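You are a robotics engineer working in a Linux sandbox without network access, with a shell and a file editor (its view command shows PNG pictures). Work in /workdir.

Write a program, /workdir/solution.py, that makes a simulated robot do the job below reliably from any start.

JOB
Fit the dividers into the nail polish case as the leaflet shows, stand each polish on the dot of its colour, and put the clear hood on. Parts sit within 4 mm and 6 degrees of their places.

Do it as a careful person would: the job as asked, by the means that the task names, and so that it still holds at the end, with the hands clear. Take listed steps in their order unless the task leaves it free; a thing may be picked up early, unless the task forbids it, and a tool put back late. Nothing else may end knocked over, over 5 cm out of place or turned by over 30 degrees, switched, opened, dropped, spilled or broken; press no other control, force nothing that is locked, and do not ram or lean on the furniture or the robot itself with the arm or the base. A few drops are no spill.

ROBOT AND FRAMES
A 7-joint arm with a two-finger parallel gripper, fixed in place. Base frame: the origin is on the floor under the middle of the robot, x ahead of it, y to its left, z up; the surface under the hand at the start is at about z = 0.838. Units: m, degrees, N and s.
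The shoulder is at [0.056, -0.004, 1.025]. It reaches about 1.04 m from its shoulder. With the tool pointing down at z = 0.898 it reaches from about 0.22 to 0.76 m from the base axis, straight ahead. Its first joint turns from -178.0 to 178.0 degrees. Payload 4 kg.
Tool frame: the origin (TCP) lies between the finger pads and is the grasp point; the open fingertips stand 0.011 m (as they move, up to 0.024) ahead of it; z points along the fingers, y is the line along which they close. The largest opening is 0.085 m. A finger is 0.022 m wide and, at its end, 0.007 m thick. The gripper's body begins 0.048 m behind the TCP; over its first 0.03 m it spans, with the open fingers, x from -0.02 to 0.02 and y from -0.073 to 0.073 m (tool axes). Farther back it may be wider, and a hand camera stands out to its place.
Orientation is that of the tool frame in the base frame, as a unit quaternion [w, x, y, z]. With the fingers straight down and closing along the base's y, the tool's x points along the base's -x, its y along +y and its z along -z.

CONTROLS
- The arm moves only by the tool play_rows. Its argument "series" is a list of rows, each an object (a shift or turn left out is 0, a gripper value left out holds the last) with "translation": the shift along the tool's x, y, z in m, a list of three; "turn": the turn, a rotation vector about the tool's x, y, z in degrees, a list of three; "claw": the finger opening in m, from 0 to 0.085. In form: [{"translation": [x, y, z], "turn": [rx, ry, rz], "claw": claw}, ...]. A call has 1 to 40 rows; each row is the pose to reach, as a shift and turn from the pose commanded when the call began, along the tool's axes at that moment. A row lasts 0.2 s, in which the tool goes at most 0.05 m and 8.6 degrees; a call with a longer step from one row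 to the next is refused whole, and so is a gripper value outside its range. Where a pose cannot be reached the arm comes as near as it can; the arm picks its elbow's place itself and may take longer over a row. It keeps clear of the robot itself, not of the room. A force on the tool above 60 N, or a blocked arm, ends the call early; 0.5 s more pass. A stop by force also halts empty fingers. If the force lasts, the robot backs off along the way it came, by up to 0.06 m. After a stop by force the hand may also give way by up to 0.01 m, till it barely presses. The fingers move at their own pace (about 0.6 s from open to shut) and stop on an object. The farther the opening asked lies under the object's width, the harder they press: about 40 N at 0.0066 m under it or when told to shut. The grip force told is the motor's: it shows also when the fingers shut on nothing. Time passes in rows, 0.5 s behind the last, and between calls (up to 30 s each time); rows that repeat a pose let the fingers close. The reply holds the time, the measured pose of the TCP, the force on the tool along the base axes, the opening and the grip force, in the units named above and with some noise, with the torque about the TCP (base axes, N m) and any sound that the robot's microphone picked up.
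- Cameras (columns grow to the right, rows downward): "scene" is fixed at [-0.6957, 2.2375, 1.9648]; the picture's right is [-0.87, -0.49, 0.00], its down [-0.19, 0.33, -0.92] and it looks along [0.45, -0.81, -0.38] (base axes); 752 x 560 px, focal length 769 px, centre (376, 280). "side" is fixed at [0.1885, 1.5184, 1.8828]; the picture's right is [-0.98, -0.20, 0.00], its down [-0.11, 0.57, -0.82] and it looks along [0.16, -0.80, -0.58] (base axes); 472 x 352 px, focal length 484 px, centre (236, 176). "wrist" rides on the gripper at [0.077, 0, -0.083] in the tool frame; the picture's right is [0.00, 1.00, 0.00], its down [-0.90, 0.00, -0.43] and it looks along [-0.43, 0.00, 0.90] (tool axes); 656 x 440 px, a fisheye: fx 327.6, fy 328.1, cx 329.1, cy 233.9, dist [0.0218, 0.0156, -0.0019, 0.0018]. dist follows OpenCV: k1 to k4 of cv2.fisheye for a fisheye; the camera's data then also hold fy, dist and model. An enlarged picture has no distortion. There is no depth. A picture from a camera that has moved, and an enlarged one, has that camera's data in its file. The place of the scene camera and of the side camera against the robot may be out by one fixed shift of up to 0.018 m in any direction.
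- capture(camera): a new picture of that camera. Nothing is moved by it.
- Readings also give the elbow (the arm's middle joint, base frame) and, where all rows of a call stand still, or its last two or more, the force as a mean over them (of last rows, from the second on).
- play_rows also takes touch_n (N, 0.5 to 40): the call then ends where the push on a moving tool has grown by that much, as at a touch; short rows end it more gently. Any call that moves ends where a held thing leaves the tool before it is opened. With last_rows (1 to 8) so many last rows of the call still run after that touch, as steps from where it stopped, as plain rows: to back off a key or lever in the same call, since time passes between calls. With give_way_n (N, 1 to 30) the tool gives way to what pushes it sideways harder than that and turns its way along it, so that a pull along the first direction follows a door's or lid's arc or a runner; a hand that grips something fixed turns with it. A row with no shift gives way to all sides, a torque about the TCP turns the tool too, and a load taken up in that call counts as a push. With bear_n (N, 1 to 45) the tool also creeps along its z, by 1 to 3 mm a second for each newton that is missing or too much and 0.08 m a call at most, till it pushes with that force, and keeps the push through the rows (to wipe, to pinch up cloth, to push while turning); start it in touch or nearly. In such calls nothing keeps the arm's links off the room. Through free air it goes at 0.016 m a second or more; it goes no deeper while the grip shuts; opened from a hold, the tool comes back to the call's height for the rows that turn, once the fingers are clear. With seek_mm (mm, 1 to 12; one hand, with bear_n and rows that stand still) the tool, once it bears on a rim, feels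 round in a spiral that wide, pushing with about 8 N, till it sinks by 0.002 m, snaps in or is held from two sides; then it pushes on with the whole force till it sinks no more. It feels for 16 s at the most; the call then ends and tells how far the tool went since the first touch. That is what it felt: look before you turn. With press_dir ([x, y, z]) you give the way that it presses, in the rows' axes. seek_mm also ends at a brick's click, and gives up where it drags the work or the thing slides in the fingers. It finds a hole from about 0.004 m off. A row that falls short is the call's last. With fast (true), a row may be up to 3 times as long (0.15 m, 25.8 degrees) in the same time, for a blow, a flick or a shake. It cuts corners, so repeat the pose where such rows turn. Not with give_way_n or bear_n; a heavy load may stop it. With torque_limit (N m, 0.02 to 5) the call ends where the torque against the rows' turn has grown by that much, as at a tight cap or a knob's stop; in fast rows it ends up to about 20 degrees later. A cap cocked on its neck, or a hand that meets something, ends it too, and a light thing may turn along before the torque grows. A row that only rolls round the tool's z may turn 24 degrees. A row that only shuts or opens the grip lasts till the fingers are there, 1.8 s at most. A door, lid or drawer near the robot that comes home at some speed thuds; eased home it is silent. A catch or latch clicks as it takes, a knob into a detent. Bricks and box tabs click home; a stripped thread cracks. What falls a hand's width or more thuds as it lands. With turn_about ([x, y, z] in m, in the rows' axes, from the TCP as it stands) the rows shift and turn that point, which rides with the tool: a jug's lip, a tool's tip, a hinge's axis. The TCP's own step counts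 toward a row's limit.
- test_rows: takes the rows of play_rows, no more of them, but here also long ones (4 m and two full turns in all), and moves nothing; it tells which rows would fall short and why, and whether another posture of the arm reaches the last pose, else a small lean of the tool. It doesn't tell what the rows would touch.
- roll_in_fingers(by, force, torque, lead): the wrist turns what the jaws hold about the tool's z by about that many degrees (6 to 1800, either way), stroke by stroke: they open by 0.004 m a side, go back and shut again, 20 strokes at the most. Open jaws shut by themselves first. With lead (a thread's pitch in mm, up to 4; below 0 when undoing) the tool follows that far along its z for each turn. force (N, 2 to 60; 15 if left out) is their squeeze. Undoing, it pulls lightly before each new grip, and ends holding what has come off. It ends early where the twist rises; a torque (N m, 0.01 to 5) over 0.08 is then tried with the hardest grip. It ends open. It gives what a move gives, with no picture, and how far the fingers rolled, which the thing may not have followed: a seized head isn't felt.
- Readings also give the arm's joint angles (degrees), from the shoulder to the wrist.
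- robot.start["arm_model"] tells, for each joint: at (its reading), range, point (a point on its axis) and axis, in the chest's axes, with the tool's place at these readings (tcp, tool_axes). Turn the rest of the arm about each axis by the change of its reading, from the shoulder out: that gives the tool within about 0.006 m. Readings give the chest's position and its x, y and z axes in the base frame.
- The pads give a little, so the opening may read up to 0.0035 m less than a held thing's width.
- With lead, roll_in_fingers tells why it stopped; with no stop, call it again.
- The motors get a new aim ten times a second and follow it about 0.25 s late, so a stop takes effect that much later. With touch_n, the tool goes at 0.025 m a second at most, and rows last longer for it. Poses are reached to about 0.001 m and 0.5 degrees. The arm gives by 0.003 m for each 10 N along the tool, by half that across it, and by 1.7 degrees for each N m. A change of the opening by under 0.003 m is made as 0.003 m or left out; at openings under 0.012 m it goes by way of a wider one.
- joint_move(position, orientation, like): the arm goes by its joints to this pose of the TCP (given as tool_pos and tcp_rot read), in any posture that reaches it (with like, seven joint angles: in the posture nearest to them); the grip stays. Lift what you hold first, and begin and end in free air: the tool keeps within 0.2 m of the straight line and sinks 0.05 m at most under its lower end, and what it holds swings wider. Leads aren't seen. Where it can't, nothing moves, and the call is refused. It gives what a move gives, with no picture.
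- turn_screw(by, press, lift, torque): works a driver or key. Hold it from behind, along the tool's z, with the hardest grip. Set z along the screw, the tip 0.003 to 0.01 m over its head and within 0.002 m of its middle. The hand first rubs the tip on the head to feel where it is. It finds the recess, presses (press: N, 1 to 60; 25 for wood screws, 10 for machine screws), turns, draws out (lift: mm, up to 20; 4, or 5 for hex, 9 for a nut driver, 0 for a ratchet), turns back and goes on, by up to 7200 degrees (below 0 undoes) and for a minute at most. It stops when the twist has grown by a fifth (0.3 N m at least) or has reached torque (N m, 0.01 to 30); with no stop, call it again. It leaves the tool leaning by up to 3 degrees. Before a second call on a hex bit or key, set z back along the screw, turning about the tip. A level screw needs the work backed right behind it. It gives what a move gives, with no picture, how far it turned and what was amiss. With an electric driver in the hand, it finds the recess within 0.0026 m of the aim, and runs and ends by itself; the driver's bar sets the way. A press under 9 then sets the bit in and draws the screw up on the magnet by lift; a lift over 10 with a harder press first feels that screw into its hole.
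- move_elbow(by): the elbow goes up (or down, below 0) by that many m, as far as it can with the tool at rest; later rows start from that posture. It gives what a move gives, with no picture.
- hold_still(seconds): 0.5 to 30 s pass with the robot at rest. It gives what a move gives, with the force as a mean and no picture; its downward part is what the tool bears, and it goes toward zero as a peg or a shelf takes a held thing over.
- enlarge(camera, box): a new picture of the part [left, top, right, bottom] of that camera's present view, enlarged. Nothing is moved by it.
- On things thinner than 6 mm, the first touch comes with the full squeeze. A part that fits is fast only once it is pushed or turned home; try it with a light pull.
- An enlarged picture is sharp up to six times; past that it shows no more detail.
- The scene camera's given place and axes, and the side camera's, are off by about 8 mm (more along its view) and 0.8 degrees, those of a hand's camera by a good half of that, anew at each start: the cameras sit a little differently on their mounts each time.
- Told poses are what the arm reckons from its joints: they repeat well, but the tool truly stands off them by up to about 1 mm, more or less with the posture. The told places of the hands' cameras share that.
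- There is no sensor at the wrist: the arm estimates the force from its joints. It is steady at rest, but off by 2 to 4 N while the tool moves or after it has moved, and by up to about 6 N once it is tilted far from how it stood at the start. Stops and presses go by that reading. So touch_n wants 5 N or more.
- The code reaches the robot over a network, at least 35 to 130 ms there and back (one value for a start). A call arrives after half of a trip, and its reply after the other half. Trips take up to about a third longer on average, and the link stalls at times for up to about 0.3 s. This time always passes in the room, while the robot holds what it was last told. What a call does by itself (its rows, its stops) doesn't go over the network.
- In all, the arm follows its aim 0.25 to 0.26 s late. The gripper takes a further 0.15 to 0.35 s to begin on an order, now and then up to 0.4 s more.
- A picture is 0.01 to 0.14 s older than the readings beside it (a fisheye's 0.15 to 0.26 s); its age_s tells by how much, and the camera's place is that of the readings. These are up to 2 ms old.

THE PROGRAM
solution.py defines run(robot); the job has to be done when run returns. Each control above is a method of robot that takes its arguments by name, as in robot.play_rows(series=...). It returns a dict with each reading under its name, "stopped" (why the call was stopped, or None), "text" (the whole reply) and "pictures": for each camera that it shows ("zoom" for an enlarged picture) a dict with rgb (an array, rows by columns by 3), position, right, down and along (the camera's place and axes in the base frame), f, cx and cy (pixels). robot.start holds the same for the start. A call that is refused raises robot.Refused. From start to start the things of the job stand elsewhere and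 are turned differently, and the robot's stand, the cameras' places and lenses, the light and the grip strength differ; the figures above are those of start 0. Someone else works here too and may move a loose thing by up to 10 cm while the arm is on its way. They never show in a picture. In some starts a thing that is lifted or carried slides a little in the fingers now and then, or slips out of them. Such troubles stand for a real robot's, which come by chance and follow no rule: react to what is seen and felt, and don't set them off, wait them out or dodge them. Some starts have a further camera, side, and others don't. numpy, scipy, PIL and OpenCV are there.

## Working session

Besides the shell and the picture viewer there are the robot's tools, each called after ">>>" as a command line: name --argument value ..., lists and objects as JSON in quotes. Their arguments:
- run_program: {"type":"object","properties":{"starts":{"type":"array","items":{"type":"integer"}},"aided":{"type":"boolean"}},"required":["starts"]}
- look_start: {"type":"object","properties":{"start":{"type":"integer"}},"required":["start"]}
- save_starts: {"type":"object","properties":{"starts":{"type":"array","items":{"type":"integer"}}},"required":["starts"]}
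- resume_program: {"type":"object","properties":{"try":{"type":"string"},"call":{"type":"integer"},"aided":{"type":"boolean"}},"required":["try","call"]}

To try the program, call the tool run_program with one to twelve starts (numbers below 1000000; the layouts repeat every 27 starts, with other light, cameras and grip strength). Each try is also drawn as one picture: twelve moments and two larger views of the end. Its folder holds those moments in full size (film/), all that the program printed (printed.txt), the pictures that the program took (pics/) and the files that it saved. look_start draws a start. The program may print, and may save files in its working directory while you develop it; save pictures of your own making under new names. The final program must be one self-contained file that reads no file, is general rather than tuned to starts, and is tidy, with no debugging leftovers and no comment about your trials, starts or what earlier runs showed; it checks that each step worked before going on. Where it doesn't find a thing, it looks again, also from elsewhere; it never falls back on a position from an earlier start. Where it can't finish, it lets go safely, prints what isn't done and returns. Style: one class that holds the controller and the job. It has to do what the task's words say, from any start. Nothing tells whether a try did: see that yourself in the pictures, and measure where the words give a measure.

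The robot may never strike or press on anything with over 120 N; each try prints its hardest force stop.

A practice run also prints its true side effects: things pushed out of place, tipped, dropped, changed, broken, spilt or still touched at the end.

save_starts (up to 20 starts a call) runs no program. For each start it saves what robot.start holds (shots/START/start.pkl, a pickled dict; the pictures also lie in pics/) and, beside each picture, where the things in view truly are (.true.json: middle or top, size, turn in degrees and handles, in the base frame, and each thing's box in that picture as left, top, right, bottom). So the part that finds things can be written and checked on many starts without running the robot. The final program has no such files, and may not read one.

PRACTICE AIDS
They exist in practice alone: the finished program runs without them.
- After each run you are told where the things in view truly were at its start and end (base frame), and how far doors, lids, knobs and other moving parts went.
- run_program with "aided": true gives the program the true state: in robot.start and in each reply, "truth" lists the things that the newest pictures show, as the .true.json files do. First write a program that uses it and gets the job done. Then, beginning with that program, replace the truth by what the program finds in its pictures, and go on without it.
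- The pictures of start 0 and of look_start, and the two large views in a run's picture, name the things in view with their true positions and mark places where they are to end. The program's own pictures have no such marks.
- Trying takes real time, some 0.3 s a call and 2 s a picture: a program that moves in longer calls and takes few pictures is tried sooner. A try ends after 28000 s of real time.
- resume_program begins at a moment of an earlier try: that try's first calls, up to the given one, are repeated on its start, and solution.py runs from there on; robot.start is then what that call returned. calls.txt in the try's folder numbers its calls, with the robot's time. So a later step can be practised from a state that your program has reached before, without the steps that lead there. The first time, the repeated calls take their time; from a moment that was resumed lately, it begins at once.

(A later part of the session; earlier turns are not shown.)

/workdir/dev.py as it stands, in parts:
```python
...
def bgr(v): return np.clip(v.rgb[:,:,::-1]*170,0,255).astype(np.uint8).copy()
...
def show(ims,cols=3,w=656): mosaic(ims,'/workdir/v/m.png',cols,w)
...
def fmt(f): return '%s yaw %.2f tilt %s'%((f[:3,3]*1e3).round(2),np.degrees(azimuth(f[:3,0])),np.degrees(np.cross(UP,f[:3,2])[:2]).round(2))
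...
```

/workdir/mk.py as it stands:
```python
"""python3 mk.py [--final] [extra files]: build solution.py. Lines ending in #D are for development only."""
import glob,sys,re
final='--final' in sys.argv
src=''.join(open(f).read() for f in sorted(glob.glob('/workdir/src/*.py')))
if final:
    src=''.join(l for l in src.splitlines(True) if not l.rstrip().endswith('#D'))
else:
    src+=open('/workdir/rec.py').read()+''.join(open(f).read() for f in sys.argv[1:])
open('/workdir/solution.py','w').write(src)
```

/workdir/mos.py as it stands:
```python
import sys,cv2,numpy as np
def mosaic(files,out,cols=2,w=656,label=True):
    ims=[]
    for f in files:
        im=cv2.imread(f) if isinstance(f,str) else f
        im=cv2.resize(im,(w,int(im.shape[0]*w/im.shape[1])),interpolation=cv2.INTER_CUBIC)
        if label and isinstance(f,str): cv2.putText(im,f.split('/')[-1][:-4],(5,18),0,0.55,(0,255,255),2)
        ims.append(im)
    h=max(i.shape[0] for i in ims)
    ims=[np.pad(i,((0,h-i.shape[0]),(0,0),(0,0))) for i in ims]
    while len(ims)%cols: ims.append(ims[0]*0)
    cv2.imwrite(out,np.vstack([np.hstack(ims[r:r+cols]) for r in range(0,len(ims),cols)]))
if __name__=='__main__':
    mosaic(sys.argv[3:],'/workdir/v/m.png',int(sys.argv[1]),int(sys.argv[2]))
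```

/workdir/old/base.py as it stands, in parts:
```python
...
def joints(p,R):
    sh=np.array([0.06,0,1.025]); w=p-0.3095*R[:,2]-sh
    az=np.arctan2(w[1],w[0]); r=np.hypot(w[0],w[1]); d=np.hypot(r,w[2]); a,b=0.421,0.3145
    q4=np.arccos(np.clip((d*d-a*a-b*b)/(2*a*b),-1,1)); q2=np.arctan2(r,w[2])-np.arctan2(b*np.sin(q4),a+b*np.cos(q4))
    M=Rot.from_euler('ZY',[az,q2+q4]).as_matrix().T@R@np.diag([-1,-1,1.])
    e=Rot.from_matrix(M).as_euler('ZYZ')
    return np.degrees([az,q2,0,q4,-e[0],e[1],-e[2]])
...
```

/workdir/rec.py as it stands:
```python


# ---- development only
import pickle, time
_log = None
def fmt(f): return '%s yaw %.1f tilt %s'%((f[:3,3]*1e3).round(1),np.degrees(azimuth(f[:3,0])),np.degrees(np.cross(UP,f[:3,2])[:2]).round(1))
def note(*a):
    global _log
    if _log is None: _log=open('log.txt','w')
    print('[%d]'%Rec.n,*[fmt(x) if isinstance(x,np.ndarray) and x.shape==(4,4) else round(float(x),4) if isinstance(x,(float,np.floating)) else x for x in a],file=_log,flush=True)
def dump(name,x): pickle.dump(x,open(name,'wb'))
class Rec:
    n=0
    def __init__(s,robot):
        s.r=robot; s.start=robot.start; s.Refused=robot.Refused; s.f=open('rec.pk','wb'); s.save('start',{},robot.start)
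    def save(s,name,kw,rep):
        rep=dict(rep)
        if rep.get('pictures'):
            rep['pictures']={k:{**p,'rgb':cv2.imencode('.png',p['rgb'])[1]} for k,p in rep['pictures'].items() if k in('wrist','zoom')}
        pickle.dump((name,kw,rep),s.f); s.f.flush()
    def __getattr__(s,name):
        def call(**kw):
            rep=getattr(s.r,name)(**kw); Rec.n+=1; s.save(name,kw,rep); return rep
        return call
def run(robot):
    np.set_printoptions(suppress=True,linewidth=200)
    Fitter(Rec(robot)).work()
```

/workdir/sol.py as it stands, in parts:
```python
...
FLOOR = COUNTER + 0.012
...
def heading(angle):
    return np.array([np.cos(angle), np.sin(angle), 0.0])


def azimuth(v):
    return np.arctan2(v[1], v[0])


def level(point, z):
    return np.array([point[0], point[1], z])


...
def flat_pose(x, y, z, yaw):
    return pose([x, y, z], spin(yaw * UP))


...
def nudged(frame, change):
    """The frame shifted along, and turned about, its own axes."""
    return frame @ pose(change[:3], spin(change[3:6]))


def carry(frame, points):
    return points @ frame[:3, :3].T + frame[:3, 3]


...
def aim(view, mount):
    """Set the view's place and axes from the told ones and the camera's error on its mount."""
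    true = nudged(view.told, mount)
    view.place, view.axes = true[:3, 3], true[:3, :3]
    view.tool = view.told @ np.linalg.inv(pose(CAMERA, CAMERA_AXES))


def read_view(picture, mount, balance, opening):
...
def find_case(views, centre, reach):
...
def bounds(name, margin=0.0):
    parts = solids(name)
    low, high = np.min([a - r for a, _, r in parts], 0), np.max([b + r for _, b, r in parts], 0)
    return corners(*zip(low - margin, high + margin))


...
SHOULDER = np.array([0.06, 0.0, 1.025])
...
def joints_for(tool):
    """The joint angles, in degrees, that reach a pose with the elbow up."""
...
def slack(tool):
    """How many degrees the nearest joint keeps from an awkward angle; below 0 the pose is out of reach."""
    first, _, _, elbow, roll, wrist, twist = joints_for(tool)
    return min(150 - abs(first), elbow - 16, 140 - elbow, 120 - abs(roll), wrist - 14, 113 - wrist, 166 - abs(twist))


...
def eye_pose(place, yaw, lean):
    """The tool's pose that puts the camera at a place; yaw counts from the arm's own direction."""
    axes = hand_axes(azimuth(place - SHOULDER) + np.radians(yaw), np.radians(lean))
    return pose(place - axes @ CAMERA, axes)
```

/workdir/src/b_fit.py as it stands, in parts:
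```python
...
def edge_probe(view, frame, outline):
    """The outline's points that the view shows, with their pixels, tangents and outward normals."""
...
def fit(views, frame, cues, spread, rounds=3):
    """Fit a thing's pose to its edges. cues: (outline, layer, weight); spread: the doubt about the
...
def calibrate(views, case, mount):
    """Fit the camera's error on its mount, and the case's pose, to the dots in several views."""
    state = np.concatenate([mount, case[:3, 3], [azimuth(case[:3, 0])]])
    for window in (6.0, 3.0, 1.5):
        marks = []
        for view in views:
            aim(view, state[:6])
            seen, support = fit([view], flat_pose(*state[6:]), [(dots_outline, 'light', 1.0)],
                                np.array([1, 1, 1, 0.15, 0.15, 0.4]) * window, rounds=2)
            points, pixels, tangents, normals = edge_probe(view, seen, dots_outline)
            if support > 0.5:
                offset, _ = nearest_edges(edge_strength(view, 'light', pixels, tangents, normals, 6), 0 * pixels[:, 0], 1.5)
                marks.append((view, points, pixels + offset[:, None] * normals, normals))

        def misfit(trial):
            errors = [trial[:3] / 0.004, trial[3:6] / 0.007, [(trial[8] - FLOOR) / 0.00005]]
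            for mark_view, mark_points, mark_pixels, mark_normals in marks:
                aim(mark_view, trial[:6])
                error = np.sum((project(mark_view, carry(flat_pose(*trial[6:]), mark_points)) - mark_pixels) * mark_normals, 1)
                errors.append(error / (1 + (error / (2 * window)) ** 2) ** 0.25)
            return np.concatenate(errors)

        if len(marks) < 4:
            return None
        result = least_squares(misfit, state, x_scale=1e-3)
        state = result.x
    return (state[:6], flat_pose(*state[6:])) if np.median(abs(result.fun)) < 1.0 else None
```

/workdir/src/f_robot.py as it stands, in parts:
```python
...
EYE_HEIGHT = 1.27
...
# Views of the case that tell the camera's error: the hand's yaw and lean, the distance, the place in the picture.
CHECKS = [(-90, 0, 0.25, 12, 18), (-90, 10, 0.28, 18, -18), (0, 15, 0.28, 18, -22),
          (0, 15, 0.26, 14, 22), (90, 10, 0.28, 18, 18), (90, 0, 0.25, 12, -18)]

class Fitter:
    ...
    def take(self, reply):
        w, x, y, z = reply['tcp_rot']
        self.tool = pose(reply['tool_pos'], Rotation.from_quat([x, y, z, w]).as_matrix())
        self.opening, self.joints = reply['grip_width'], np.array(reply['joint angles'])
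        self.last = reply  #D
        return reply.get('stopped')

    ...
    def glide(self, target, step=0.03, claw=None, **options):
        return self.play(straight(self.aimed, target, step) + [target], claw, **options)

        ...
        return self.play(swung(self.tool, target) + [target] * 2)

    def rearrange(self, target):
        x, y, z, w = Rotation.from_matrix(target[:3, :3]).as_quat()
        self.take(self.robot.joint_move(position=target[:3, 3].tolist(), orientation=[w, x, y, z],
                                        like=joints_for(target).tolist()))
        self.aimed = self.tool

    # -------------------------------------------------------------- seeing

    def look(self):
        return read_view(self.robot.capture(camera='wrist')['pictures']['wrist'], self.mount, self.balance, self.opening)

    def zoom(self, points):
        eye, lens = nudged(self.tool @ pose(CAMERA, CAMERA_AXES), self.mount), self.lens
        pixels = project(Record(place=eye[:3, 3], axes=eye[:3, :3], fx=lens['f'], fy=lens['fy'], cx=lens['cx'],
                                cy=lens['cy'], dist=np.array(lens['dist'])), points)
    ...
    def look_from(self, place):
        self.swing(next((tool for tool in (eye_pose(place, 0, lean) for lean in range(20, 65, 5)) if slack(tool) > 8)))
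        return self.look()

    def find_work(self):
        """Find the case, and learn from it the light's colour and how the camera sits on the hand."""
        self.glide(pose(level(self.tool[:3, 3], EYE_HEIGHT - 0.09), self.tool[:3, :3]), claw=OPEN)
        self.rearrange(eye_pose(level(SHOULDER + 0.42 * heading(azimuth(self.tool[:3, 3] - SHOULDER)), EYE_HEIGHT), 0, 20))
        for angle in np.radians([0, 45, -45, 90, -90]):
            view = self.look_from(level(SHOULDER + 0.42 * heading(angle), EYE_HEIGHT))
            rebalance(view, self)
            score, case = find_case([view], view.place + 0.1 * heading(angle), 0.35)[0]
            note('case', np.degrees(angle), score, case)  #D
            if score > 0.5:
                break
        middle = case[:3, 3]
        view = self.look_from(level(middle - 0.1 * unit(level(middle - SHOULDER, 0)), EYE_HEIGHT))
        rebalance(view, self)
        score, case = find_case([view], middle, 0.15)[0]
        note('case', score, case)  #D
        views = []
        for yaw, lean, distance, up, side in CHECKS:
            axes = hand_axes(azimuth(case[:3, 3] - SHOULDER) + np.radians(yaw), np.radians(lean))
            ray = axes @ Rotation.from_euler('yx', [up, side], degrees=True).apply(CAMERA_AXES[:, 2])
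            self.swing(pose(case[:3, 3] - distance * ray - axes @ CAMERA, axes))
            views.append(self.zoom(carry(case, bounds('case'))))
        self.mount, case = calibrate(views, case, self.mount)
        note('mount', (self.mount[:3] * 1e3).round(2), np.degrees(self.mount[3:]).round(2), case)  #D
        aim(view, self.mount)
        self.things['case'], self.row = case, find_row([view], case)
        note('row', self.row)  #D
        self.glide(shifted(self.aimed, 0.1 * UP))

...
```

```bash
cd /workdir; cat runs/010_start6/log.txt; cat runs/010_start6/calls.txt; head -8 runs/010_start1/log.txt | cut -c1-220; grep -h -E "mount|case|row" runs/010_start*/log.txt | cut -c1-200; du -sh runs/010_start1
```

```text
[1]    play 4 [  18.1  376.2 1180. ] err [ 0.7 -0.7  0.6] 0.1 F [-1.7, 0.2, -0.4] w 0.0853 0.1 q [ 71  12 -33  71   6  99  78]  
1 2.6 s play_rows
[1]    play 2 [  64.5  370.3 1180. ] err [ 0.2 -0.1  0.5] 0.0 F [0.1, -0.1, 0.1] w 0.0853 0.1 q [96  8  8 73 -1 99 92]  
[3]    play 17 [ 436.     0.  1165.7] err [-1.2 -1.3 -0.2] 0.4 F [-0.1, -0.1, 0.3] w 0.0853 0.1 q [ 50 -10  41  95  10  73 -10]  
[4] case 0.0 0.2506 [444.6 354.2 850. ] yaw -39.1 tilt [-0.  0.]
[5]    play 10 [ 325.9  265.9 1165.7] err [-0.5 -0.1 -0.1] 0.2 F [0.4, -0.7, -1.3] w 0.0853 0.0 q [70 -7 22 94  4 72 -4]  
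[6] case 45.0 1.0772 [404.4 383.3 850. ] yaw -37.2 tilt [ 0. -0.]
[7]    play 3 [ 308.2  276.2 1165.7] err [-0.4 -0.6  0.3] 0.4 F [1.4, 0.1, -1.2] w 0.0853 0.0 q [71 -8 20 95  4 72 -4]  
[8] case 1.1273 [404.1 383.  850. ] yaw -37.1 tilt [ 0. -0.]
[9]    play 16 [339.9 339.7 998.2] err [-0.2 -0.6 -0.3] 0.3 F [0.6, -0.4, -0.3] w 0.0853 0.0 q [ 70  21  28  91 -10  70 -82]  
[4] case 0.0 1.0374 [ 587.5 -106.9  850. ] yaw -91.4 tilt [-0. -0.]
[6] case 1.171 [ 586.  -106.2  850. ] yaw -91.3 tilt [-0. -0.]
[18] mount [-1.74  1.52  2.23] [-0.14 -0.56 -0.11] [583.3 -99.8 850. ] yaw -91.2 tilt [0. 0.]
[18] row [567.9 -98.2 838. ] yaw -96.0 tilt [0. 0.]
[4] case 0.0 0.2506 [444.6 354.2 850. ] yaw -39.1 tilt [-0.  0.]
[6] case 45.0 1.0772 [404.4 383.3 850. ] yaw -37.2 tilt [ 0. -0.]
[8] case 1.1273 [404.1 383.  850. ] yaw -37.1 tilt [ 0. -0.]
[20] mount [-1.32 -3.33 -0.38] [-0.4  0.1 -0.5] [402.7 384.  850. ] yaw -36.3 tilt [0. 0.]
[20] row [429.3 408.  838. ] yaw -48.0 tilt [0. 0.]
[4] case 0.0 0.1786 [416.5 289.6 850. ] yaw 51.4 tilt [-0.  0.]
[6] case 45.0 1.2051 [470.1 423.7 850. ] yaw -44.8 tilt [-0. -0.]
[8] case 1.1905 [470.1 423.5 850. ] yaw -44.8 tilt [ 0. -0.]
[20] mount [11.21 -1.62 -0.44] [ 0.04 -0.48  0.18] [477.4 418.3 850. ] yaw -44.8 tilt [0. 0.]
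[20] row [491.4 432.3 838. ] yaw -45.0 tilt [0. 0.]
[4] case 0.0 0.1875 [545.2 351.  850. ] yaw -25.3 tilt [-0. -0.]
[6] case 45.0 1.0994 [365.8 440.  850. ] yaw -43.0 tilt [ 0. -0.]
[8] case 1.1025 [365.4 439.1 850. ] yaw -43.4 tilt [ 0. -0.]
[20] mount [3.15 0.17 2.24] [-0.2   0.05  0.26] [367.1 433.9 850. ] yaw -43.3 tilt [0. 0.]
[20] row [380.3 442.6 838. ] yaw 123.0 tilt [0. 0.]
[4] case 0.0 1.0358 [550.8  48.9 850. ] yaw -90.4 tilt [ 0. -0.]
[6] case 0.9451 [550.9  49.5 850. ] yaw -90.6 tilt [-0. -0.]
[18] mount [ 3.1   1.05 -0.14] [ 0.51 -0.41 -0.36] [550.9  50.3 850.1] yaw -90.0 tilt [0. 0.]
[18] row [552.9  50.3 838. ] yaw -90.0 tilt [0. 0.]
[4] case 0.0 0.9834 [544.7  48.6 850. ] yaw -92.4 tilt [0. 0.]
[6] case 0.9815 [545.  49. 850.] yaw -92.4 tilt [-0. -0.]
[18] mount [-0.51  0.6   4.31] [-0.17  0.08 -0.59] [541.3  49.9 850. ] yaw -91.6 tilt [0. 0.]
[18] row [578.8  53.9 838. ] yaw -84.0 tilt [0. 0.]
[4] case 0.0 1.0727 [587.2 -87.9 850. ] yaw -94.8 tilt [-0. -0.]
[6] case 1.1601 [588.2 -87.8 850. ] yaw -94.9 tilt [ 0. -0.]
[18] mount [ 3.81  4.38 -0.59] [ 0.28  0.3  -0.02] [584.5 -93.4 850. ] yaw -94.6 tilt [0. 0.]
[18] row [581.6 -93.1 838. ] yaw -96.0 tilt [0. 0.]
[4] case 0.0 1.1694 [492.5  14.4 850. ] yaw -91.3 tilt [-0.  0.]
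[6] case 1.1376 [492.8  14.2 850. ] yaw -91.7 tilt [-0.  0.]
[18] mount [ 2.04 -2.7  -0.16] [0.52 0.29 0.04] [498.5  10.  850. ] yaw -91.2 tilt [0. 0.]
[18] row [531.2   6.6 838. ] yaw -96.0 tilt [0. 0.]
37M	runs/010_start1
```

```bash
cd /workdir && python3 - <<'E'
s=open('src/f_robot.py').read()
a=s.index("    def rearrange(self, target):"); b=s.index("    # -------------------------------------------------------------- seeing")
s=s[:a]+'''    def raise_elbow(self):
        """The plans reckon with the elbow at its highest, from where it tends to stray."""
        if abs(self.joints[2]) > 15:
            self.take(self.robot.move_elbow(by=0.3))
            note('   elbow', self.joints.round(), self.last['text'][:200], np.linalg.inv(self.aimed) @ self.tool)  #D
            self.aimed = self.tool

'''+s[b:]
s=s.replace('''        self.rearrange(eye_pose(level(SHOULDER + 0.42 * heading(azimuth(self.tool[:3, 3] - SHOULDER)), EYE_HEIGHT), 0, 20))
''','''        self.glide(nudged(self.aimed, [0, 0, 0, 0, 0, np.radians(self.joints[6])]))
''')
s=s.replace('''            views.append(self.zoom(carry(case, bounds('case'))))
''','''            self.raise_elbow()
            views.append(self.zoom(carry(case, bounds('case'))))
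''')
open('src/f_robot.py','w').write(s)
E
python3 mk.py; python3 - <<'E'
import pickle
st=pickle.load(open('/workdir/shots/6/start.pkl','rb'))
for j in st['arm_model']['joints'] if 'joints' in st['arm_model'] else [st['arm_model']]: print(j)
E
```

```text
{'at': [94.88, 8.95, -1.52, 86.16, 0.24, 84.88, 83.58], 'range': [[-175.0, 175.0], [-126.0, 126.0], [-175.0, 175.0], [2.0, 145.0], [-175.0, 175.0], [-117.0, 117.0], [-175.0, 175.0]], 'point': [[0.06, 0.0, -0.1284], [0.0654, 0.0005, 0.0], [0.0689, 0.0336, 0.2078], [0.0598, 0.0655, 0.4157], [0.0303, 0.2711, 0.3971], [0.0184, 0.376, 0.3877], [0.0182, 0.376, 0.2202]], 'axis': [[0.0, 0.0, 1.0], [-0.9964, -0.085, 0.0], [0.0132, -0.155, -0.9878], [-0.9938, -0.1112, 0.0041], [0.1111, -0.9898, 0.0891], [-0.9938, -0.1115, 0.0], [0.0, -0.0001, 1.0]], 'slides': [False, False, False, False, False, False, False], 'tcp': [0.0182, 0.376, 0.0782], 'tool_axes': [[-1.0, 0.0003, 0.0], [0.0003, 1.0, 0.0001], [0.0, 0.0001, -1.0]]}
```

>>> run_program --starts '[6,10,12,24,26]'

```text
start 6: the program ran to its end; ended at 62 s after 51 calls; force stops 0; side effects: none; picture: runs/011_start6/film.png
truly, at the start (base frame, m): nail polish case middle [0.467, 0.401, 0.861], turned -45.0 degrees; long grey divider middle [0.548, 0.279, 0.863], turned 48.0 degrees; short brown divider middle [0.604, 0.228, 0.863], turned 48.0 degrees; long grey divider middle [0.576, 0.254, 0.863], turned 48.0 degrees; short brown divider middle [0.632, 0.202, 0.863], turned 48.0 degrees; blue nail polish middle [0.338, 0.676, 0.882], turned 118.0 degrees; yellow nail polish middle [0.372, 0.478, 0.882], turned 109.0 degrees; pink nail polish middle [0.253, 0.744, 0.882], turned 112.0 degrees; teal nail polish middle [0.199, 0.633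, 0.882], turned 107.0 degrees; red nail polish middle [0.346, 0.551, 0.882], turned -138.0 degrees; white nail polish middle [0.228, 0.583, 0.882], turned -146.0 degrees; purple nail polish middle [0.293, 0.635, 0.882], turned -94.0 degrees; orange nail polish middle [0.432, 0.562, 0.882], turned -111.0 degrees; green nail polish middle [0.378, 0.641, 0.882], turned 41.0 degrees; clear hood middle [0.706, 0.135, 0.898], turned -42.0 degrees
truly, at the end (base frame, m): nail polish case middle [0.467, 0.401, 0.861], turned -45.0 degrees; long grey divider middle [0.548, 0.279, 0.863], turned 48.0 degrees; short brown divider middle [0.604, 0.228, 0.863], turned 48.0 degrees; long grey divider middle [0.576, 0.254, 0.863], turned 48.0 degrees; short brown divider middle [0.632, 0.202, 0.863], turned 48.0 degrees; blue nail polish middle [0.338, 0.676, 0.882], turned 118.0 degrees; yellow nail polish middle [0.372, 0.478, 0.882], turned 109.0 degrees; pink nail polish middle [0.253, 0.744, 0.882], turned 112.0 degrees; teal nail polish middle [0.199, 0.633, 0.882], turned 107.0 degrees; red nail polish middle [0.346, 0.551, 0.882], turned -138.0 degrees; white nail polish middle [0.228, 0.583, 0.882], turned -146.0 degrees; purple nail polish middle [0.293, 0.635, 0.882], turned -94.0 degrees; orange nail polish middle [0.432, 0.562, 0.882], turned -111.0 degrees; green nail polish middle [0.378, 0.641, 0.882], turned 41.0 degrees; clear hood middle [0.706, 0.135, 0.898], turned -42.0 degrees; straightener jaw middle [0.687, 0.515, 0.886], turned to 8.0 degrees (shut 0.0, open 8.0)
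truly, parts that move: wax warmer dial turns from 0 (shut) to 180 (open) degrees: 0 at the start, 0 to 0 on the way, 0 at the end; straightener jaw turns from 0 (shut) to 8 (open) degrees: 8 at the start, 8 to 8 on the way, 8 at the end; steamer nozzle turns from 0 (shut) to 30 (open) degrees: -0 at the start, -0 to -0 on the way, -0 at the end; make-up mirror head turns from 0 (shut) to 25 (open) degrees: 0 at the start, 0 to 0 on the way, 0 at the end

start 10: the program ran to its end; ended at 62 s after 53 calls; force stops 0; side effects: none; picture: runs/011_start10/film.png
truly, at the start (base frame, m): nail polish case middle [0.459, 0.389, 0.861], turned -45.0 degrees; long grey divider middle [0.564, 0.276, 0.863], turned 32.0 degrees; short brown divider middle [0.604, 0.211, 0.863], turned 32.0 degrees; long grey divider middle [0.584, 0.244, 0.863], turned 32.0 degrees; short brown divider middle [0.624, 0.179, 0.863], turned 32.0 degrees; blue nail polish middle [0.316, 0.637, 0.882], turned -54.0 degrees; yellow nail polish middle [0.215, 0.545, 0.882], turned -134.0 degrees; pink nail polish middle [0.226, 0.719, 0.882], turned -16.0 degrees; teal nail polish middle [0.391, 0.554, 0.882], turned 77.0 degrees; red nail polish middle [0.351, 0.439, 0.882], turned 75.0 degrees; white nail polish middle [0.277, 0.526, 0.882], turned 102.0 degrees; purple nail polish middle [0.262, 0.6, 0.882], turned 18.0 degrees; orange nail polish middle [0.371, 0.492, 0.882], turned -45.0 degrees; green nail polish middle [0.322, 0.559, 0.882], turned 142.0 degrees; clear hood middle [0.677, 0.094, 0.898], turned -58.0 degrees; divider board middle [0.636, 0.16, 0.848], turned -58.0 degrees
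truly, at the end (base frame, m): nail polish case middle [0.459, 0.389, 0.861], turned -45.0 degrees; long grey divider middle [0.564, 0.276, 0.863], turned 32.0 degrees; short brown divider middle [0.604, 0.211, 0.863], turned 32.0 degrees; long grey divider middle [0.584, 0.244, 0.863], turned 32.0 degrees; short brown divider middle [0.624, 0.179, 0.863], turned 32.0 degrees; blue nail polish middle [0.316, 0.637, 0.882], turned -54.0 degrees; yellow nail polish middle [0.215, 0.545, 0.882], turned -134.0 degrees; pink nail polish middle [0.226, 0.719, 0.882], turned -16.0 degrees; teal nail polish middle [0.391, 0.554, 0.882], turned 77.0 degrees; red nail polish middle [0.351, 0.439, 0.882], turned 75.0 degrees; white nail polish middle [0.277, 0.526, 0.882], turned 102.0 degrees; purple nail polish middle [0.262, 0.6, 0.882], turned 18.0 degrees; orange nail polish middle [0.371, 0.492, 0.882], turned -45.0 degrees; green nail polish middle [0.322, 0.559, 0.882], turned 142.0 degrees; clear hood middle [0.677, 0.094, 0.898], turned -58.0 degrees; tea tree oil bottle middle [0.662, 0.62, 1.282], turned -58.0 degrees
truly, parts that move: wax warmer dial turns from 0 (shut) to 180 (open) degrees: 0 at the start, 0 to 0 on the way, 0 at the end; straightener jaw turns from 0 (shut) to 8 (open) degrees: 8 at the start, 8 to 8 on the way, 8 at the end; steamer nozzle turns from 0 (shut) to 30 (open) degrees: -0 at the start, -0 to -0 on the way, -0 at the end; make-up mirror head turns from 0 (shut) to 25 (open) degrees: 0 at the start, 0 to 0 on the way, 0 at the end

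start 12: the program ran to its end; ended at 58 s after 49 calls; force stops 0; side effects: none; picture: runs/011_start12/film.png
truly, at the start (base frame, m): nail polish case middle [0.524, -0.012, 0.861], turned -91.0 degrees; long grey divider middle [0.61, -0.182, 0.863], turned 4.0 degrees; short brown divider middle [0.616, -0.258, 0.863], turned 4.0 degrees; long grey divider middle [0.613, -0.22, 0.863], turned 4.0 degrees; short brown divider middle [0.619, -0.295, 0.863], turned 4.0 degrees; blue nail polish middle [0.629, 0.184, 0.882], turned -161.0 degrees; yellow nail polish middle [0.491, 0.388, 0.882], turned -118.0 degrees; pink nail polish middle [0.636, 0.262, 0.882], turned 38.0 degrees; teal nail polish middle [0.536, 0.289, 0.882], turned 9.0 degrees; red nail polish middle [0.562, 0.153, 0.882], turned 30.0 degrees; white nail polish middle [0.564, 0.345, 0.882], turned -120.0 degrees; purple nail polish middle [0.559, 0.209, 0.882], turned 99.0 degrees; orange nail polish middle [0.398, 0.209, 0.852], turned -91.0 degrees; green nail polish middle [0.615, 0.345, 0.882], turned -90.0 degrees; clear hood middle [0.626, -0.395, 0.898], turned -86.0 degrees; straightener jaw middle [0.75, -0.071, 0.886], turned to 8.0 degrees (shut 0.0, open 8.0)
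truly, at the end (base frame, m): nail polish case middle [0.524, -0.012, 0.861], turned -91.0 degrees; long grey divider middle [0.61, -0.182, 0.863], turned 4.0 degrees; short brown divider middle [0.616, -0.258, 0.863], turned 4.0 degrees; long grey divider middle [0.613, -0.22, 0.863], turned 4.0 degrees; short brown divider middle [0.619, -0.295, 0.863], turned 4.0 degrees; blue nail polish middle [0.629, 0.184, 0.882], turned -161.0 degrees; yellow nail polish middle [0.491, 0.388, 0.882], turned -118.0 degrees; pink nail polish middle [0.636, 0.262, 0.882], turned 38.0 degrees; teal nail polish middle [0.536, 0.289, 0.882], turned 9.0 degrees; red nail polish middle [0.562, 0.153, 0.882], turned 30.0 degrees; white nail polish middle [0.564, 0.345, 0.882], turned -120.0 degrees; purple nail polish middle [0.559, 0.209, 0.882], turned 99.0 degrees; orange nail polish middle [0.398, 0.209, 0.852], turned -91.0 degrees; green nail polish middle [0.615, 0.345, 0.882], turned -90.0 degrees; clear hood middle [0.626, -0.395, 0.898], turned -86.0 degrees; straightener jaw middle [0.75, -0.071, 0.886], turned to 8.0 degrees (shut 0.0, open 8.0)
truly, parts that move: straightener jaw turns from 0 (shut) to 8 (open) degrees: 8 at the start, 8 to 8 on the way, 8 at the end; wax warmer dial turns from 0 (shut) to 180 (open) degrees: 0 at the start, 0 to 0 on the way, 0 at the end; make-up mirror head turns from 0 (shut) to 25 (open) degrees: 0 at the start, 0 to 0 on the way, 0 at the end; steamer nozzle turns from 0 (shut) to 30 (open) degrees: -0 at the start, -0 to -0 on the way, -0 at the end

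start 24: the program ran to its end; ended at 60 s after 51 calls; force stops 0; side effects: none; picture: runs/011_start24/film.png
truly, at the start (base frame, m): nail polish case middle [0.406, 0.406, 0.861], turned -43.0 degrees; long grey divider middle [0.513, 0.307, 0.863], turned 42.0 degrees; short brown divider middle [0.563, 0.25, 0.863], turned 42.0 degrees; long grey divider middle [0.538, 0.278, 0.863], turned 42.0 degrees; short brown divider middle [0.588, 0.221, 0.863], turned 42.0 degrees; blue nail polish middle [0.174, 0.811, 0.853], turned 44.0 degrees; yellow nail polish middle [0.129, 0.527, 0.852], turned 134.0 degrees; pink nail polish middle [0.225, 0.583, 0.882], turned 56.0 degrees; teal nail polish middle [0.372, 0.562, 0.882], turned -34.0 degrees; red nail polish middle [0.269, 0.475, 0.882], turned -174.0 degrees; white nail polish middle [0.247, 0.535, 0.882], turned 167.0 degrees; purple nail polish middle [0.107, 0.66, 0.882], turned -140.0 degrees; orange nail polish middle [0.341, 0.633, 0.882], turned 48.0 degrees; green nail polish middle [0.169, 0.687, 0.882], turned 134.0 degrees; clear hood middle [0.655, 0.147, 0.898], turned -48.0 degrees; divider board middle [0.603, 0.205, 0.848], turned -48.0 degrees
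truly, at the end (base frame, m): nail polish case middle [0.406, 0.406, 0.861], turned -43.0 degrees; long grey divider middle [0.513, 0.307, 0.863], turned 42.0 degrees; short brown divider middle [0.563, 0.25, 0.863], turned 42.0 degrees; long grey divider middle [0.538, 0.278, 0.863], turned 42.0 degrees; short brown divider middle [0.588, 0.221, 0.863], turned 42.0 degrees; blue nail polish middle [0.174, 0.811, 0.853], turned 44.0 degrees; yellow nail polish middle [0.129, 0.527, 0.852], turned 134.0 degrees; pink nail polish middle [0.225, 0.583, 0.882], turned 56.0 degrees; teal nail polish middle [0.372, 0.562, 0.882], turned -34.0 degrees; red nail polish middle [0.269, 0.475, 0.882], turned -174.0 degrees; white nail polish middle [0.247, 0.535, 0.882], turned 167.0 degrees; purple nail polish middle [0.107, 0.66, 0.882], turned -140.0 degrees; orange nail polish middle [0.341, 0.633, 0.882], turned 48.0 degrees; green nail polish middle [0.169, 0.687, 0.882], turned 134.0 degrees; clear hood middle [0.655, 0.147, 0.898], turned -48.0 degrees; polish board middle [0.247, 0.608, 0.842], turned -45.0 degrees
truly, parts that move: wax warmer dial turns from 0 (shut) to 180 (open) degrees: -0 at the start, -0 to -0 on the way, -0 at the end; straightener jaw turns from 0 (shut) to 8 (open) degrees: 8 at the start, 8 to 8 on the way, 8 at the end; steamer nozzle turns from 0 (shut) to 30 (open) degrees: -0 at the start, -0 to -0 on the way, -0 at the end

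start 26: the program crashed; ended at 38 s after 24 calls; force stops 0; side effects: none; picture: runs/011_start26/film.png
truly, at the start (base frame, m): nail polish case middle [0.6, -0.15, 0.861], turned -90.0 degrees; long grey divider middle [0.589, -0.286, 0.863], turned -5.0 degrees; short brown divider middle [0.583, -0.361, 0.863], turned -5.0 degrees; long grey divider middle [0.586, -0.323, 0.863], turned -5.0 degrees; short brown divider middle [0.58, -0.399, 0.863], turned -5.0 degrees; blue nail polish middle [0.683, 0.188, 0.882], turned 150.0 degrees; yellow nail polish middle [0.663, 0.238, 0.882], turned 97.0 degrees; pink nail polish middle [0.532, 0.1, 0.882], turned -56.0 degrees; teal nail polish middle [0.662, 0.037, 0.882], turned 160.0 degrees; red nail polish middle [0.522, 0.038, 0.882], turned -152.0 degrees; white nail polish middle [0.615, 0.098, 0.882], turned 47.0 degrees; purple nail polish middle [0.683, 0.091, 0.882], turned 39.0 degrees; orange nail polish middle [0.586, 0.166, 0.882], turned 30.0 degrees; green nail polish middle [0.686, -0.026, 0.882], turned 87.0 degrees; clear hood middle [0.572, -0.499, 0.898], turned -95.0 degrees; polish board middle [0.605, 0.105, 0.842], turned -90.0 degrees
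truly, at the end (base frame, m): nail polish case middle [0.6, -0.15, 0.861], turned -90.0 degrees; long grey divider middle [0.589, -0.286, 0.863], turned -5.0 degrees; short brown divider middle [0.583, -0.361, 0.863], turned -5.0 degrees; long grey divider middle [0.586, -0.323, 0.863], turned -5.0 degrees; short brown divider middle [0.58, -0.399, 0.863], turned -5.0 degrees; pink nail polish middle [0.532, 0.1, 0.882], turned -56.0 degrees; teal nail polish middle [0.662, 0.037, 0.882], turned 160.0 degrees; red nail polish middle [0.522, 0.038, 0.882], turned -152.0 degrees; white nail polish middle [0.615, 0.098, 0.882], turned 47.0 degrees; purple nail polish middle [0.683, 0.091, 0.882], turned 39.0 degrees; green nail polish middle [0.686, -0.026, 0.882], turned 87.0 degrees; clear hood middle [0.572, -0.499, 0.898], turned -95.0 degrees; wax warmer dial middle [0.715, 0.06, 0.878], turned to 0.0 degrees (shut 0.0, open 180.0); straightener jaw middle [0.8, -0.221, 0.886], turned to 8.0 degrees (shut 0.0, open 8.0); polish board middle [0.605, 0.105, 0.842], turned -90.0 degrees; hair straightener middle [0.8, -0.225, 0.848], turned -90.0 degrees
truly, parts that move: wax warmer dial turns from 0 (shut) to 180 (open) degrees: 0 at the start, 0 to 0 on the way, 0 at the end; straightener jaw turns from 0 (shut) to 8 (open) degrees: 8 at the start, 8 to 8 on the way, 8 at the end
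Traceback (most recent call last):
  File "solution.py", line 986, in run
    Fitter(Rec(robot)).work()
    ~~~~~~~~~~~~~~~~~~~~~~~^^
  File "solution.py", line 948, in work
    self.find_work()
    ~~~~~~~~~~~~~~^^
  File "solution.py", line 940, in find_work
    self.mount, case = calibrate(views, case, self.mount)
    ^^^^^^^^^^^^^^^^
TypeError: cannot unpack non-iterable NoneType object
```

```bash
cd /workdir && cut -c1-330 runs/011_start26/log.txt; for s in 12 24; do echo; head -22 runs/011_start$s/log.txt | cut -c1-200; done
cat >> dev.py <<'E'
def records(run):
    out=[]
    with open(f'/workdir/runs/{run}/rec.pk','rb') as f:
        while True:
            try: out.append(pickle.load(f))
            except EOFError: return out
def pic_of(rep):
    p=dict(list(rep['pictures'].values())[0]); p['rgb']=cv2.imdecode(p['rgb'],1); return p
def views_of(run,mount=np.zeros(6),bal=np.ones(3)/170,lo=1,hi=9999):
    V={}; w=.085
    for n,(name,kw,rep) in enumerate(records(run)):
        w=rep.get('grip_width',w)
        if name in('capture','enlarge') and lo<=n<=hi: V[n]=read_view(pic_of(rep),mount,bal,w)
    return V
E
python3 - <<'E'
from dev import *
V=views_of('011_start26'); print(list(V)); show([bgr(v) for v in V.values()],4,480)
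E
```

```text
[1]    play 2 [ 436.3    0.6 1180. ] err [-0.3  0.1 -0.1] 0.0 F [-0.7, 0.4, 0.1] w 0.0851 0.0 q [124 -30  84  74  31 107 148]  
[2]    play 23 [ 436.2    0.6 1180. ] err [-0.1 -0.2 -0.3] 0.2 F [0.8, 0.5, 2.0] w 0.0851 0.0 q [134 -12 124  74  10  99  23]  
[3]    play 8 [ 436.     0.  1165.7] err [ 0.7 -0.3  0. ] 0.0 F [0.2, 0.3, 0.7] w 0.0851 0.1 q [121  12 138  95 -14  75  17]  
[4] case 0.0 1.0652 [ 609.  -141.4  850. ] yaw -90.2 tilt [-0. -0.]
[5]    play 5 [ 469.6 -105.5 1165.7] err [ 0.4 -0.4  0. ] 0.1 F [0.2, -0.6, 1.2] w 0.0851 0.1 q [112   1 131  89  -3  72   6]  
[6] case 1.0085 [ 611.3 -142.5  850. ] yaw -90.3 tilt [-0. -0.]
[7]    play 16 [ 543.3 -105.5  998.2] err [0.  0.2 0.3] 0.1 F [-0.4, -0.1, 0.0] w 0.0851 0.0 q [ 144  -30  146   80   17   74 -104]  
[8]    elbow [150. -29. 156.  80.  12.  74. -99.] t: 16.3
tool_pos: [0.5434, -0.1055, 0.9987]
tcp_rot: [0.0, -0.613, 0.79, 0.0]
contact_force: [0.4, -0.1, 0.3]
torque: [-0.05, -0.03, 0.06]
grip_width: 0.0851
grip_force: 0.1
joint angles: [150.3, -28. [ 0.  -0.1 -0.4] yaw -0.1 tilt [0. 0.]
[10]    play 7 [ 712.3  -94.8 1021.2] err [-0.5 -0.  -0.4] 0.2 F [-0.1, -1.1, 1.4] w 0.0851 0.1 q [ 171  -62  145   13   42  110 -100]  
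[11]    elbow [ 171.  -62.  145.   13.   42.  110. -100.] t: 19.7
tool_pos: [0.7117, -0.0947, 1.021]
tcp_rot: [-0.07, -0.61, 0.788, -0.054]
contact_force: [-0.1, -0.8, 1.5]
torque: [0.2, -0.04, 0.04]
grip_width: 0.0851
grip_force: 0.1
joint angles: [170.9, - [0.  0.5 0.1] yaw -0.0 tilt [-0.   0.1]
[13]    play 15 [ 555.7  -20.7 1007.9] err [-0.1  0.3 -0.3] 0.1 F [-0.2, -0.9, 2.0] w 0.0851 0.1 q [133 -30 112  96  40  62 -45]  
[14]    elbow [148. -21. 140.  96.  22.  55. -29.] t: 25.3
tool_pos: [0.5557, -0.0204, 1.0077]
tcp_rot: [0.016, 0.983, -0.126, 0.13]
contact_force: [-0.6, -0.2, 1.3]
torque: [-0.26, -0.12, 0.02]
grip_width: 0.0851
grip_force: 0.2
joint angles: [148.0, [-0.1 -0.2  0.2] yaw 0.1 tilt [0.1 0. ]
[16]    play 8 [ 525.4 -218.9  991.5] err [ 0.1 -0.4 -0.4] 0.1 F [-0.7, -0.1, 1.7] w 0.0851 0.0 q [122 -24 140  94  17  52  -1]  
[17]    elbow [131. -22. 154.  94.   9.  52.   6.] t: 29.0
tool_pos: [0.5258, -0.2189, 0.9915]
tcp_rot: [0.016, 0.984, -0.126, 0.129]
contact_force: [-0.5, -0.8, 1.1]
torque: [0.23, 0.07, 0.09]
grip_width: 0.0851
grip_force: 0.0
joint angles: [130.9,  [ 0.4 -0.2 -0. ] yaw 0.1 tilt [ 0.  -0.1]
[19]    play 15 [ 676.5 -233.1 1021.2] err [ 0.1  0.9 -0.3] 0.1 F [0.3, -0.5, 0.3] w 0.0851 0.1 q [148 -62 134  13  32 109  94]  
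[20]    elbow [150. -62. 148.  13.  19. 109.  96.] t: 34.3
tool_pos: [0.6767, -0.2322, 1.0213]
tcp_rot: [-0.053, 0.787, 0.611, 0.069]
contact_force: [0.0, -0.5, -0.2]
torque: [0.0, -0.05, -0.09]
grip_width: 0.0851
grip_force: 0.0
joint angles: [149.7, [ 0.7 -0.  -0. ] yaw -0.1 tilt [-0. -0.]
[22]    play 7 [ 533.9 -141.9  998.2] err [-0.5 -0.8 -0. ] 0.3 F [0.7, 0.5, 1.5] w 0.0851 0.0 q [139 -30 144  80  18  75  80]  
[23]    elbow [145. -29. 154.  80.  12.  74.  85.] t: 38.2
tool_pos: [0.5337, -0.1428, 0.9983]
tcp_rot: [-0.001, 0.79, 0.613, 0.001]
contact_force: [0.7, 0.8, 1.6]
torque: [-0.37, 0.09, 0.2]
grip_width: 0.0851
grip_force: 0.0
joint angles: [144.6, -28 [-0.7  0.1 -0.1] yaw -0.1 tilt [0.1 0.1]

[1]    play 3 [ 454.3  -71.5 1180. ] err [-0.3  0.3 -0.2] 0.0 F [-0.3, 0.8, -0.7] w 0.0852 0.1 q [  40   29   93   70  -31  109 -138]  
[2]    play 21 [ 454.2  -71.4 1179.9] err [ 0.2  0.  -0.3] 0.3 F [-0.9, 1.3, -0.4] w 0.0852 0.0 q [ 28  16  56  69 -14 102 -18]  
[3]    play 9 [ 436.     0.  1165.7] err [0.1 0.3 0.1] 0.2 F [-0.1, 1.0, -0.3] w 0.0852 0.1 q [47 -9 39 94  9 73 -9]  
[4] case 0.0 1.1622 [520.  -11.7 850. ] yaw -90.9 tilt [-0. -0.]
[5]    play 4 [ 376.1   -8.1 1165.7] err [ 0.3 -0.7  0.3] 0.2 F [0.0, 2.5, -1.9] w 0.0852 0.0 q [ 46 -19  30 100  16  77 -18]  
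[6] case 1.2246 [519.5 -11.1 850. ] yaw -90.9 tilt [-0.  0.]
[7]    play 16 [444.8   9.5 998.2] err [ 0.3 -0.7  0.2] 0.2 F [0.2, 1.5, 0.5] w 0.0852 0.0 q [ 35  15  43 102 -11  67 -80]  
[8]    elbow [ 35.  15.  43. 102. -11.  67. -80.] t: 15.4
tool_pos: [0.445, 0.0089, 0.9983]
tcp_rot: [0.001, -0.698, 0.716, -0.001]
contact_force: [0.2, 1.6, 0.6]
torque: [-0.24, -0.13, 0.12]
grip_width: 0.0852
grip_force: 0.1
joint angles: [35.0, 15 [ 0.4 -0.1 -0. ] yaw 0.1 tilt [ 0.1 -0. ]
[10]    play 7 [ 607.    58.2 1021.2] err [-0.3  0.5 -0.6] 0.2 F [-1.2, 1.9, -0.6] w 0.0852 0.1 q [ 31  39  41  62 -14  86 -88]  
[11]    elbow [ 19.  36.  15.  61.   1.  85. -98.] t: 19.2
tool_pos: [0.6066, 0.0586, 1.0209]
tcp_rot: [-0.063, -0.695, 0.714, -0.06]
contact_force: [-1.7, 1.3, -0.1]
torque: [-0.05, -0.19, -0.01]
grip_width: 0.0852

[1]    play 2 [ 369.5   71.9 1180. ] err [-0.2  0.2  0.4] 0.0 F [-0.8, 1.4, -1.0] w 0.0853 0.1 q [119 -23  73  83  23 104 138]  
[2]    play 21 [ 369.4   72.  1180.1] err [-0.1  0.1 -0.2] 0.2 F [-2.4, -0.4, -1.2] w 0.0853 0.0 q [86 -2 71 83  2 98 28]  
[3]    play 9 [ 436.     0.  1165.7] err [ 0.1  0.4 -0.3] 0.2 F [-2.5, 0.8, -1.7] w 0.0853 0.2 q [ 70 -15  53  95  18  75 -18]  
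[4] case 0.0 0.2413 [476. 342. 850.] yaw -138.6 tilt [0. 0.]
[5]    play 10 [ 325.9  265.9 1165.7] err [-0.1  0.   0.3] 0.3 F [-1.7, -0.7, -1.2] w 0.0853 0.0 q [89 -9 36 95  8 73 -8]  
[6] case 45.0 1.0624 [408.9 404.8 850. ] yaw -42.6 tilt [ 0. -0.]
[7]    play 3 [ 314.9  295.8 1165.7] err [0.  0.1 0. ] 0.2 F [-1.8, 0.1, -1.2] w 0.0853 0.0 q [90 -6 36 93  6 72 -5]  
[8] case 1.1234 [408.7 405.4 850. ] yaw -42.8 tilt [ 0. -0.]
[9]    play 16 [345.4 360.7 998.2] err [-0.2  0.1 -0.2] 0.3 F [-2.1, 0.1, -2.2] w 0.0853 0.0 q [ 84  28  50  88 -22  75 -72]  
[10]    elbow [ 67.  24.  23.  87.  -9.  71. -83.] t: 18.9
tool_pos: [0.3453, 0.3607, 0.9982]
tcp_rot: [0.001, 0.938, -0.347, 0.001]
contact_force: [-1.3, 1.2, -1.8]
torque: [-0.29, -0.1, 0.03]
grip_width: 0.0853
grip_force: 0.0
joint angles: [67.4, 2 [-0.1  0.  -0. ] yaw -0.0 tilt [-0.   0.1]
[12]    play 7 [ 410.4  517.  1021.2] err [ 0.4 -0.4  0.2] 0.4 F [-0.9, -0.9, -2.4] w 0.0853 0.1 q [ 67  50  24  36  -8  97 -93]  
[13]    elbow [ 67.  50.  24.  36.  -8.  97. -93.] t: 21.8
tool_pos: [0.4108, 0.5165, 1.0215]
tcp_rot: [0.028, 0.935, -0.346, 0.079]
contact_force: [-0.8, -0.7, -2.3]
[4, 6, 9, 12, 15, 18, 21, 24]
```

View /workdir/v/m.png

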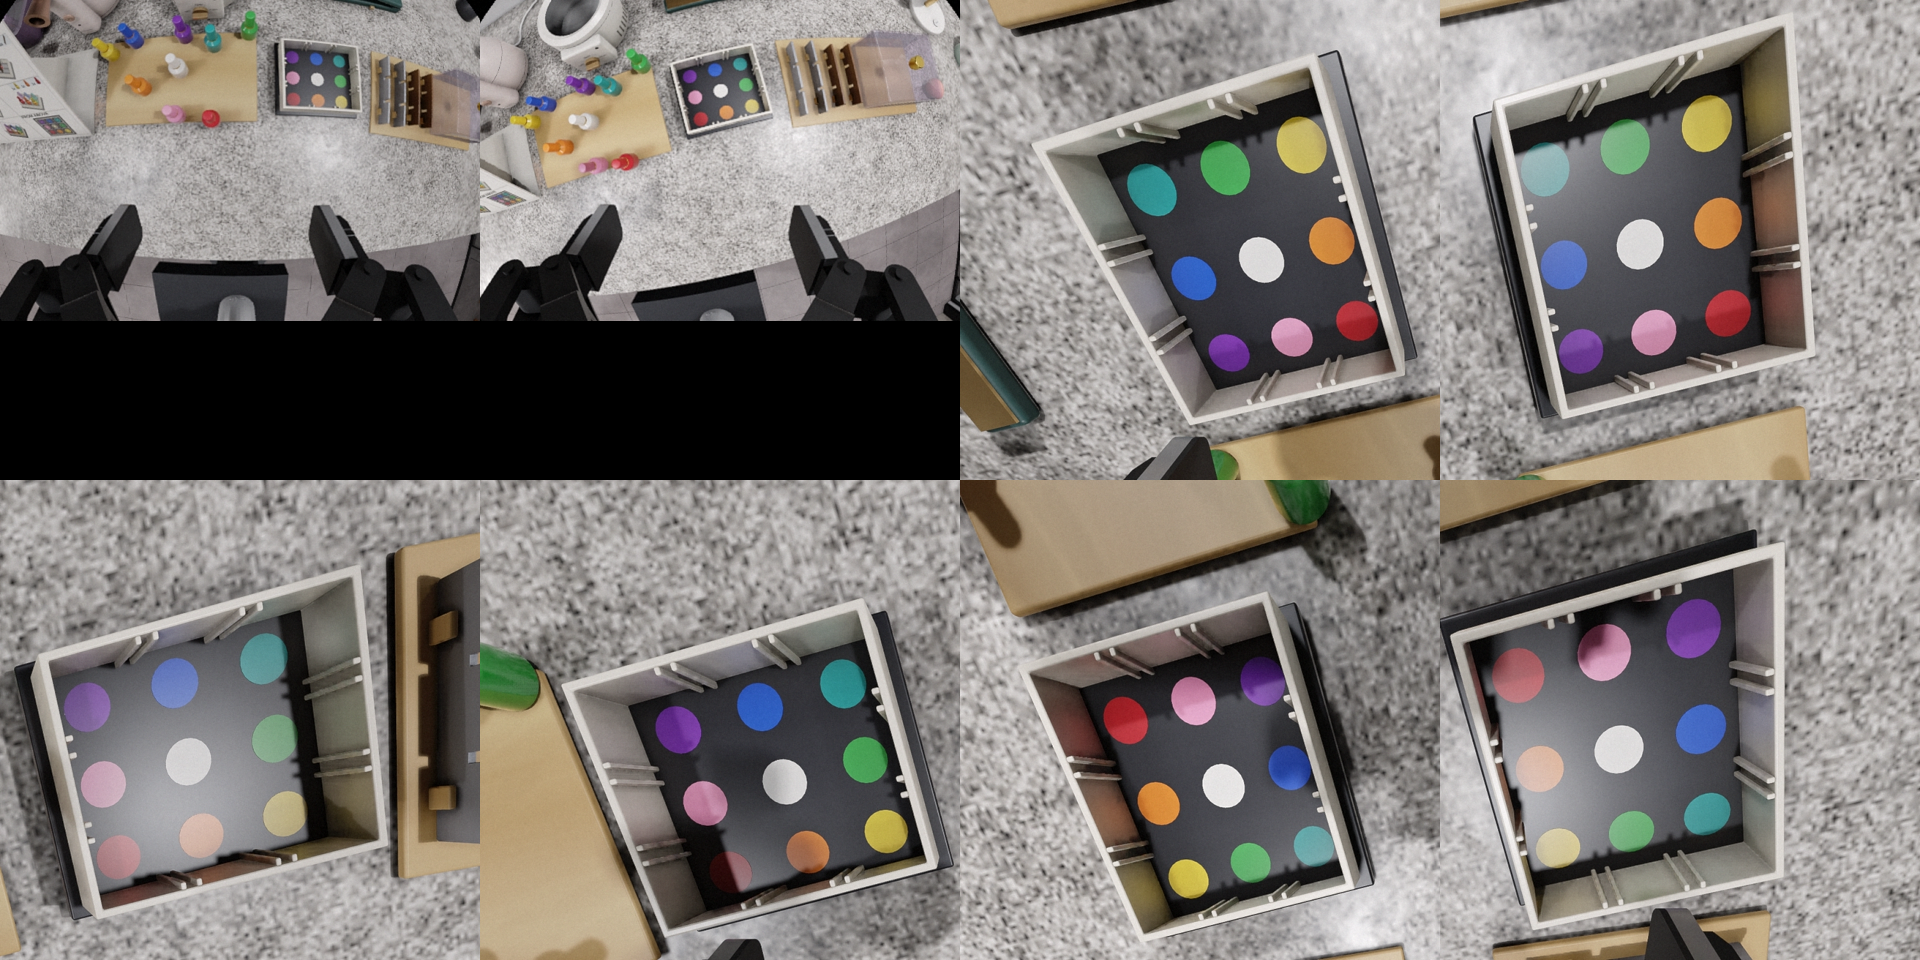

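```bash
cd /workdir && python3 - <<'E'
s=open('src/f_robot.py').read()
a=s.index("    def raise_elbow(self):"); b=s.index("    # -------------------------------------------------------------- seeing")
s=s[:a]+'''    def straighten(self):
        """In free air, bring the elbow back over the wrist, where the plans expect it."""
        if abs(self.joints[2]) > 35:
            x, y, z, w = Rotation.from_matrix(self.tool[:3, :3]).as_quat()
            try:
                self.take(self.robot.joint_move(position=self.tool[:3, 3].tolist(), orientation=[w, x, y, z],
                                                like=joints_for(self.tool).tolist()))
            except self.robot.Refused:
                self.take(self.robot.move_elbow(by=0.3))
                note('   refused')  #D
            note('   straighten', self.joints.round())  #D
            self.aimed = self.tool

'''+s[b:]
s=s.replace("            self.raise_elbow()\n","")
s=s.replace('''if slack(tool) > 8)))
        return self.look()''','''if slack(tool) > 8)))
        self.straighten()
        return self.look()''')
s=s.replace("(-90, 10, 0.28, 18, -18)","(-90, 10, 0.28, 18, -8)").replace("(90, 10, 0.28, 18, 18)","(90, 10, 0.28, 18, 8)")
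open('src/f_robot.py','w').write(s)
s=open('src/b_fit.py').read()
old=s[s.index("    for window in (6.0, 3.0, 1.5):"):s.index("            points, pixels, tangents, normals = edge_probe(view, seen, dots_outline)")]
new='''    for window in (6.0, 3.0, 1.5):
        marks = []
        for view in views:
            aim(view, state[:6])
            guess = find_case([view], case[:3, 3], 0.05)[0][1] if window > 5 else flat_pose(*state[6:])
            seen, support = fit([view], guess, [(dots_outline, 'light', 1.0)],
                                np.array([1, 1, 1, 0.15, 0.15, 0.4]) * window, rounds=2)
'''
s=s.replace(old,new)
open('src/b_fit.py','w').write(s)
E
python3 - <<'E'
from dev import *
V=views_of('011_start26'); V=list(V.values())
raw=V[1].rgb.reshape(-1,3)*170; bal=1/np.median(raw[raw.min(1)>90],0)
V=list(views_of('011_start26',bal=bal).values())
t=time.time(); r=calibrate(V[2:],flat_pose(.6113,-.1425,FLOOR,np.radians(-90.3)),np.zeros(6)); print(time.time()-t)
print((r[0][:3]*1e3).round(2),np.degrees(r[0][3:]).round(2),fmt(r[1]))
E
python3 mk.py
```

```text
2.0399603843688965
[8.03 4.55 5.96] [-0.24  0.3   0.05] [ 599.86 -150.47  850.  ] yaw -90.00 tilt [0. 0.]
```

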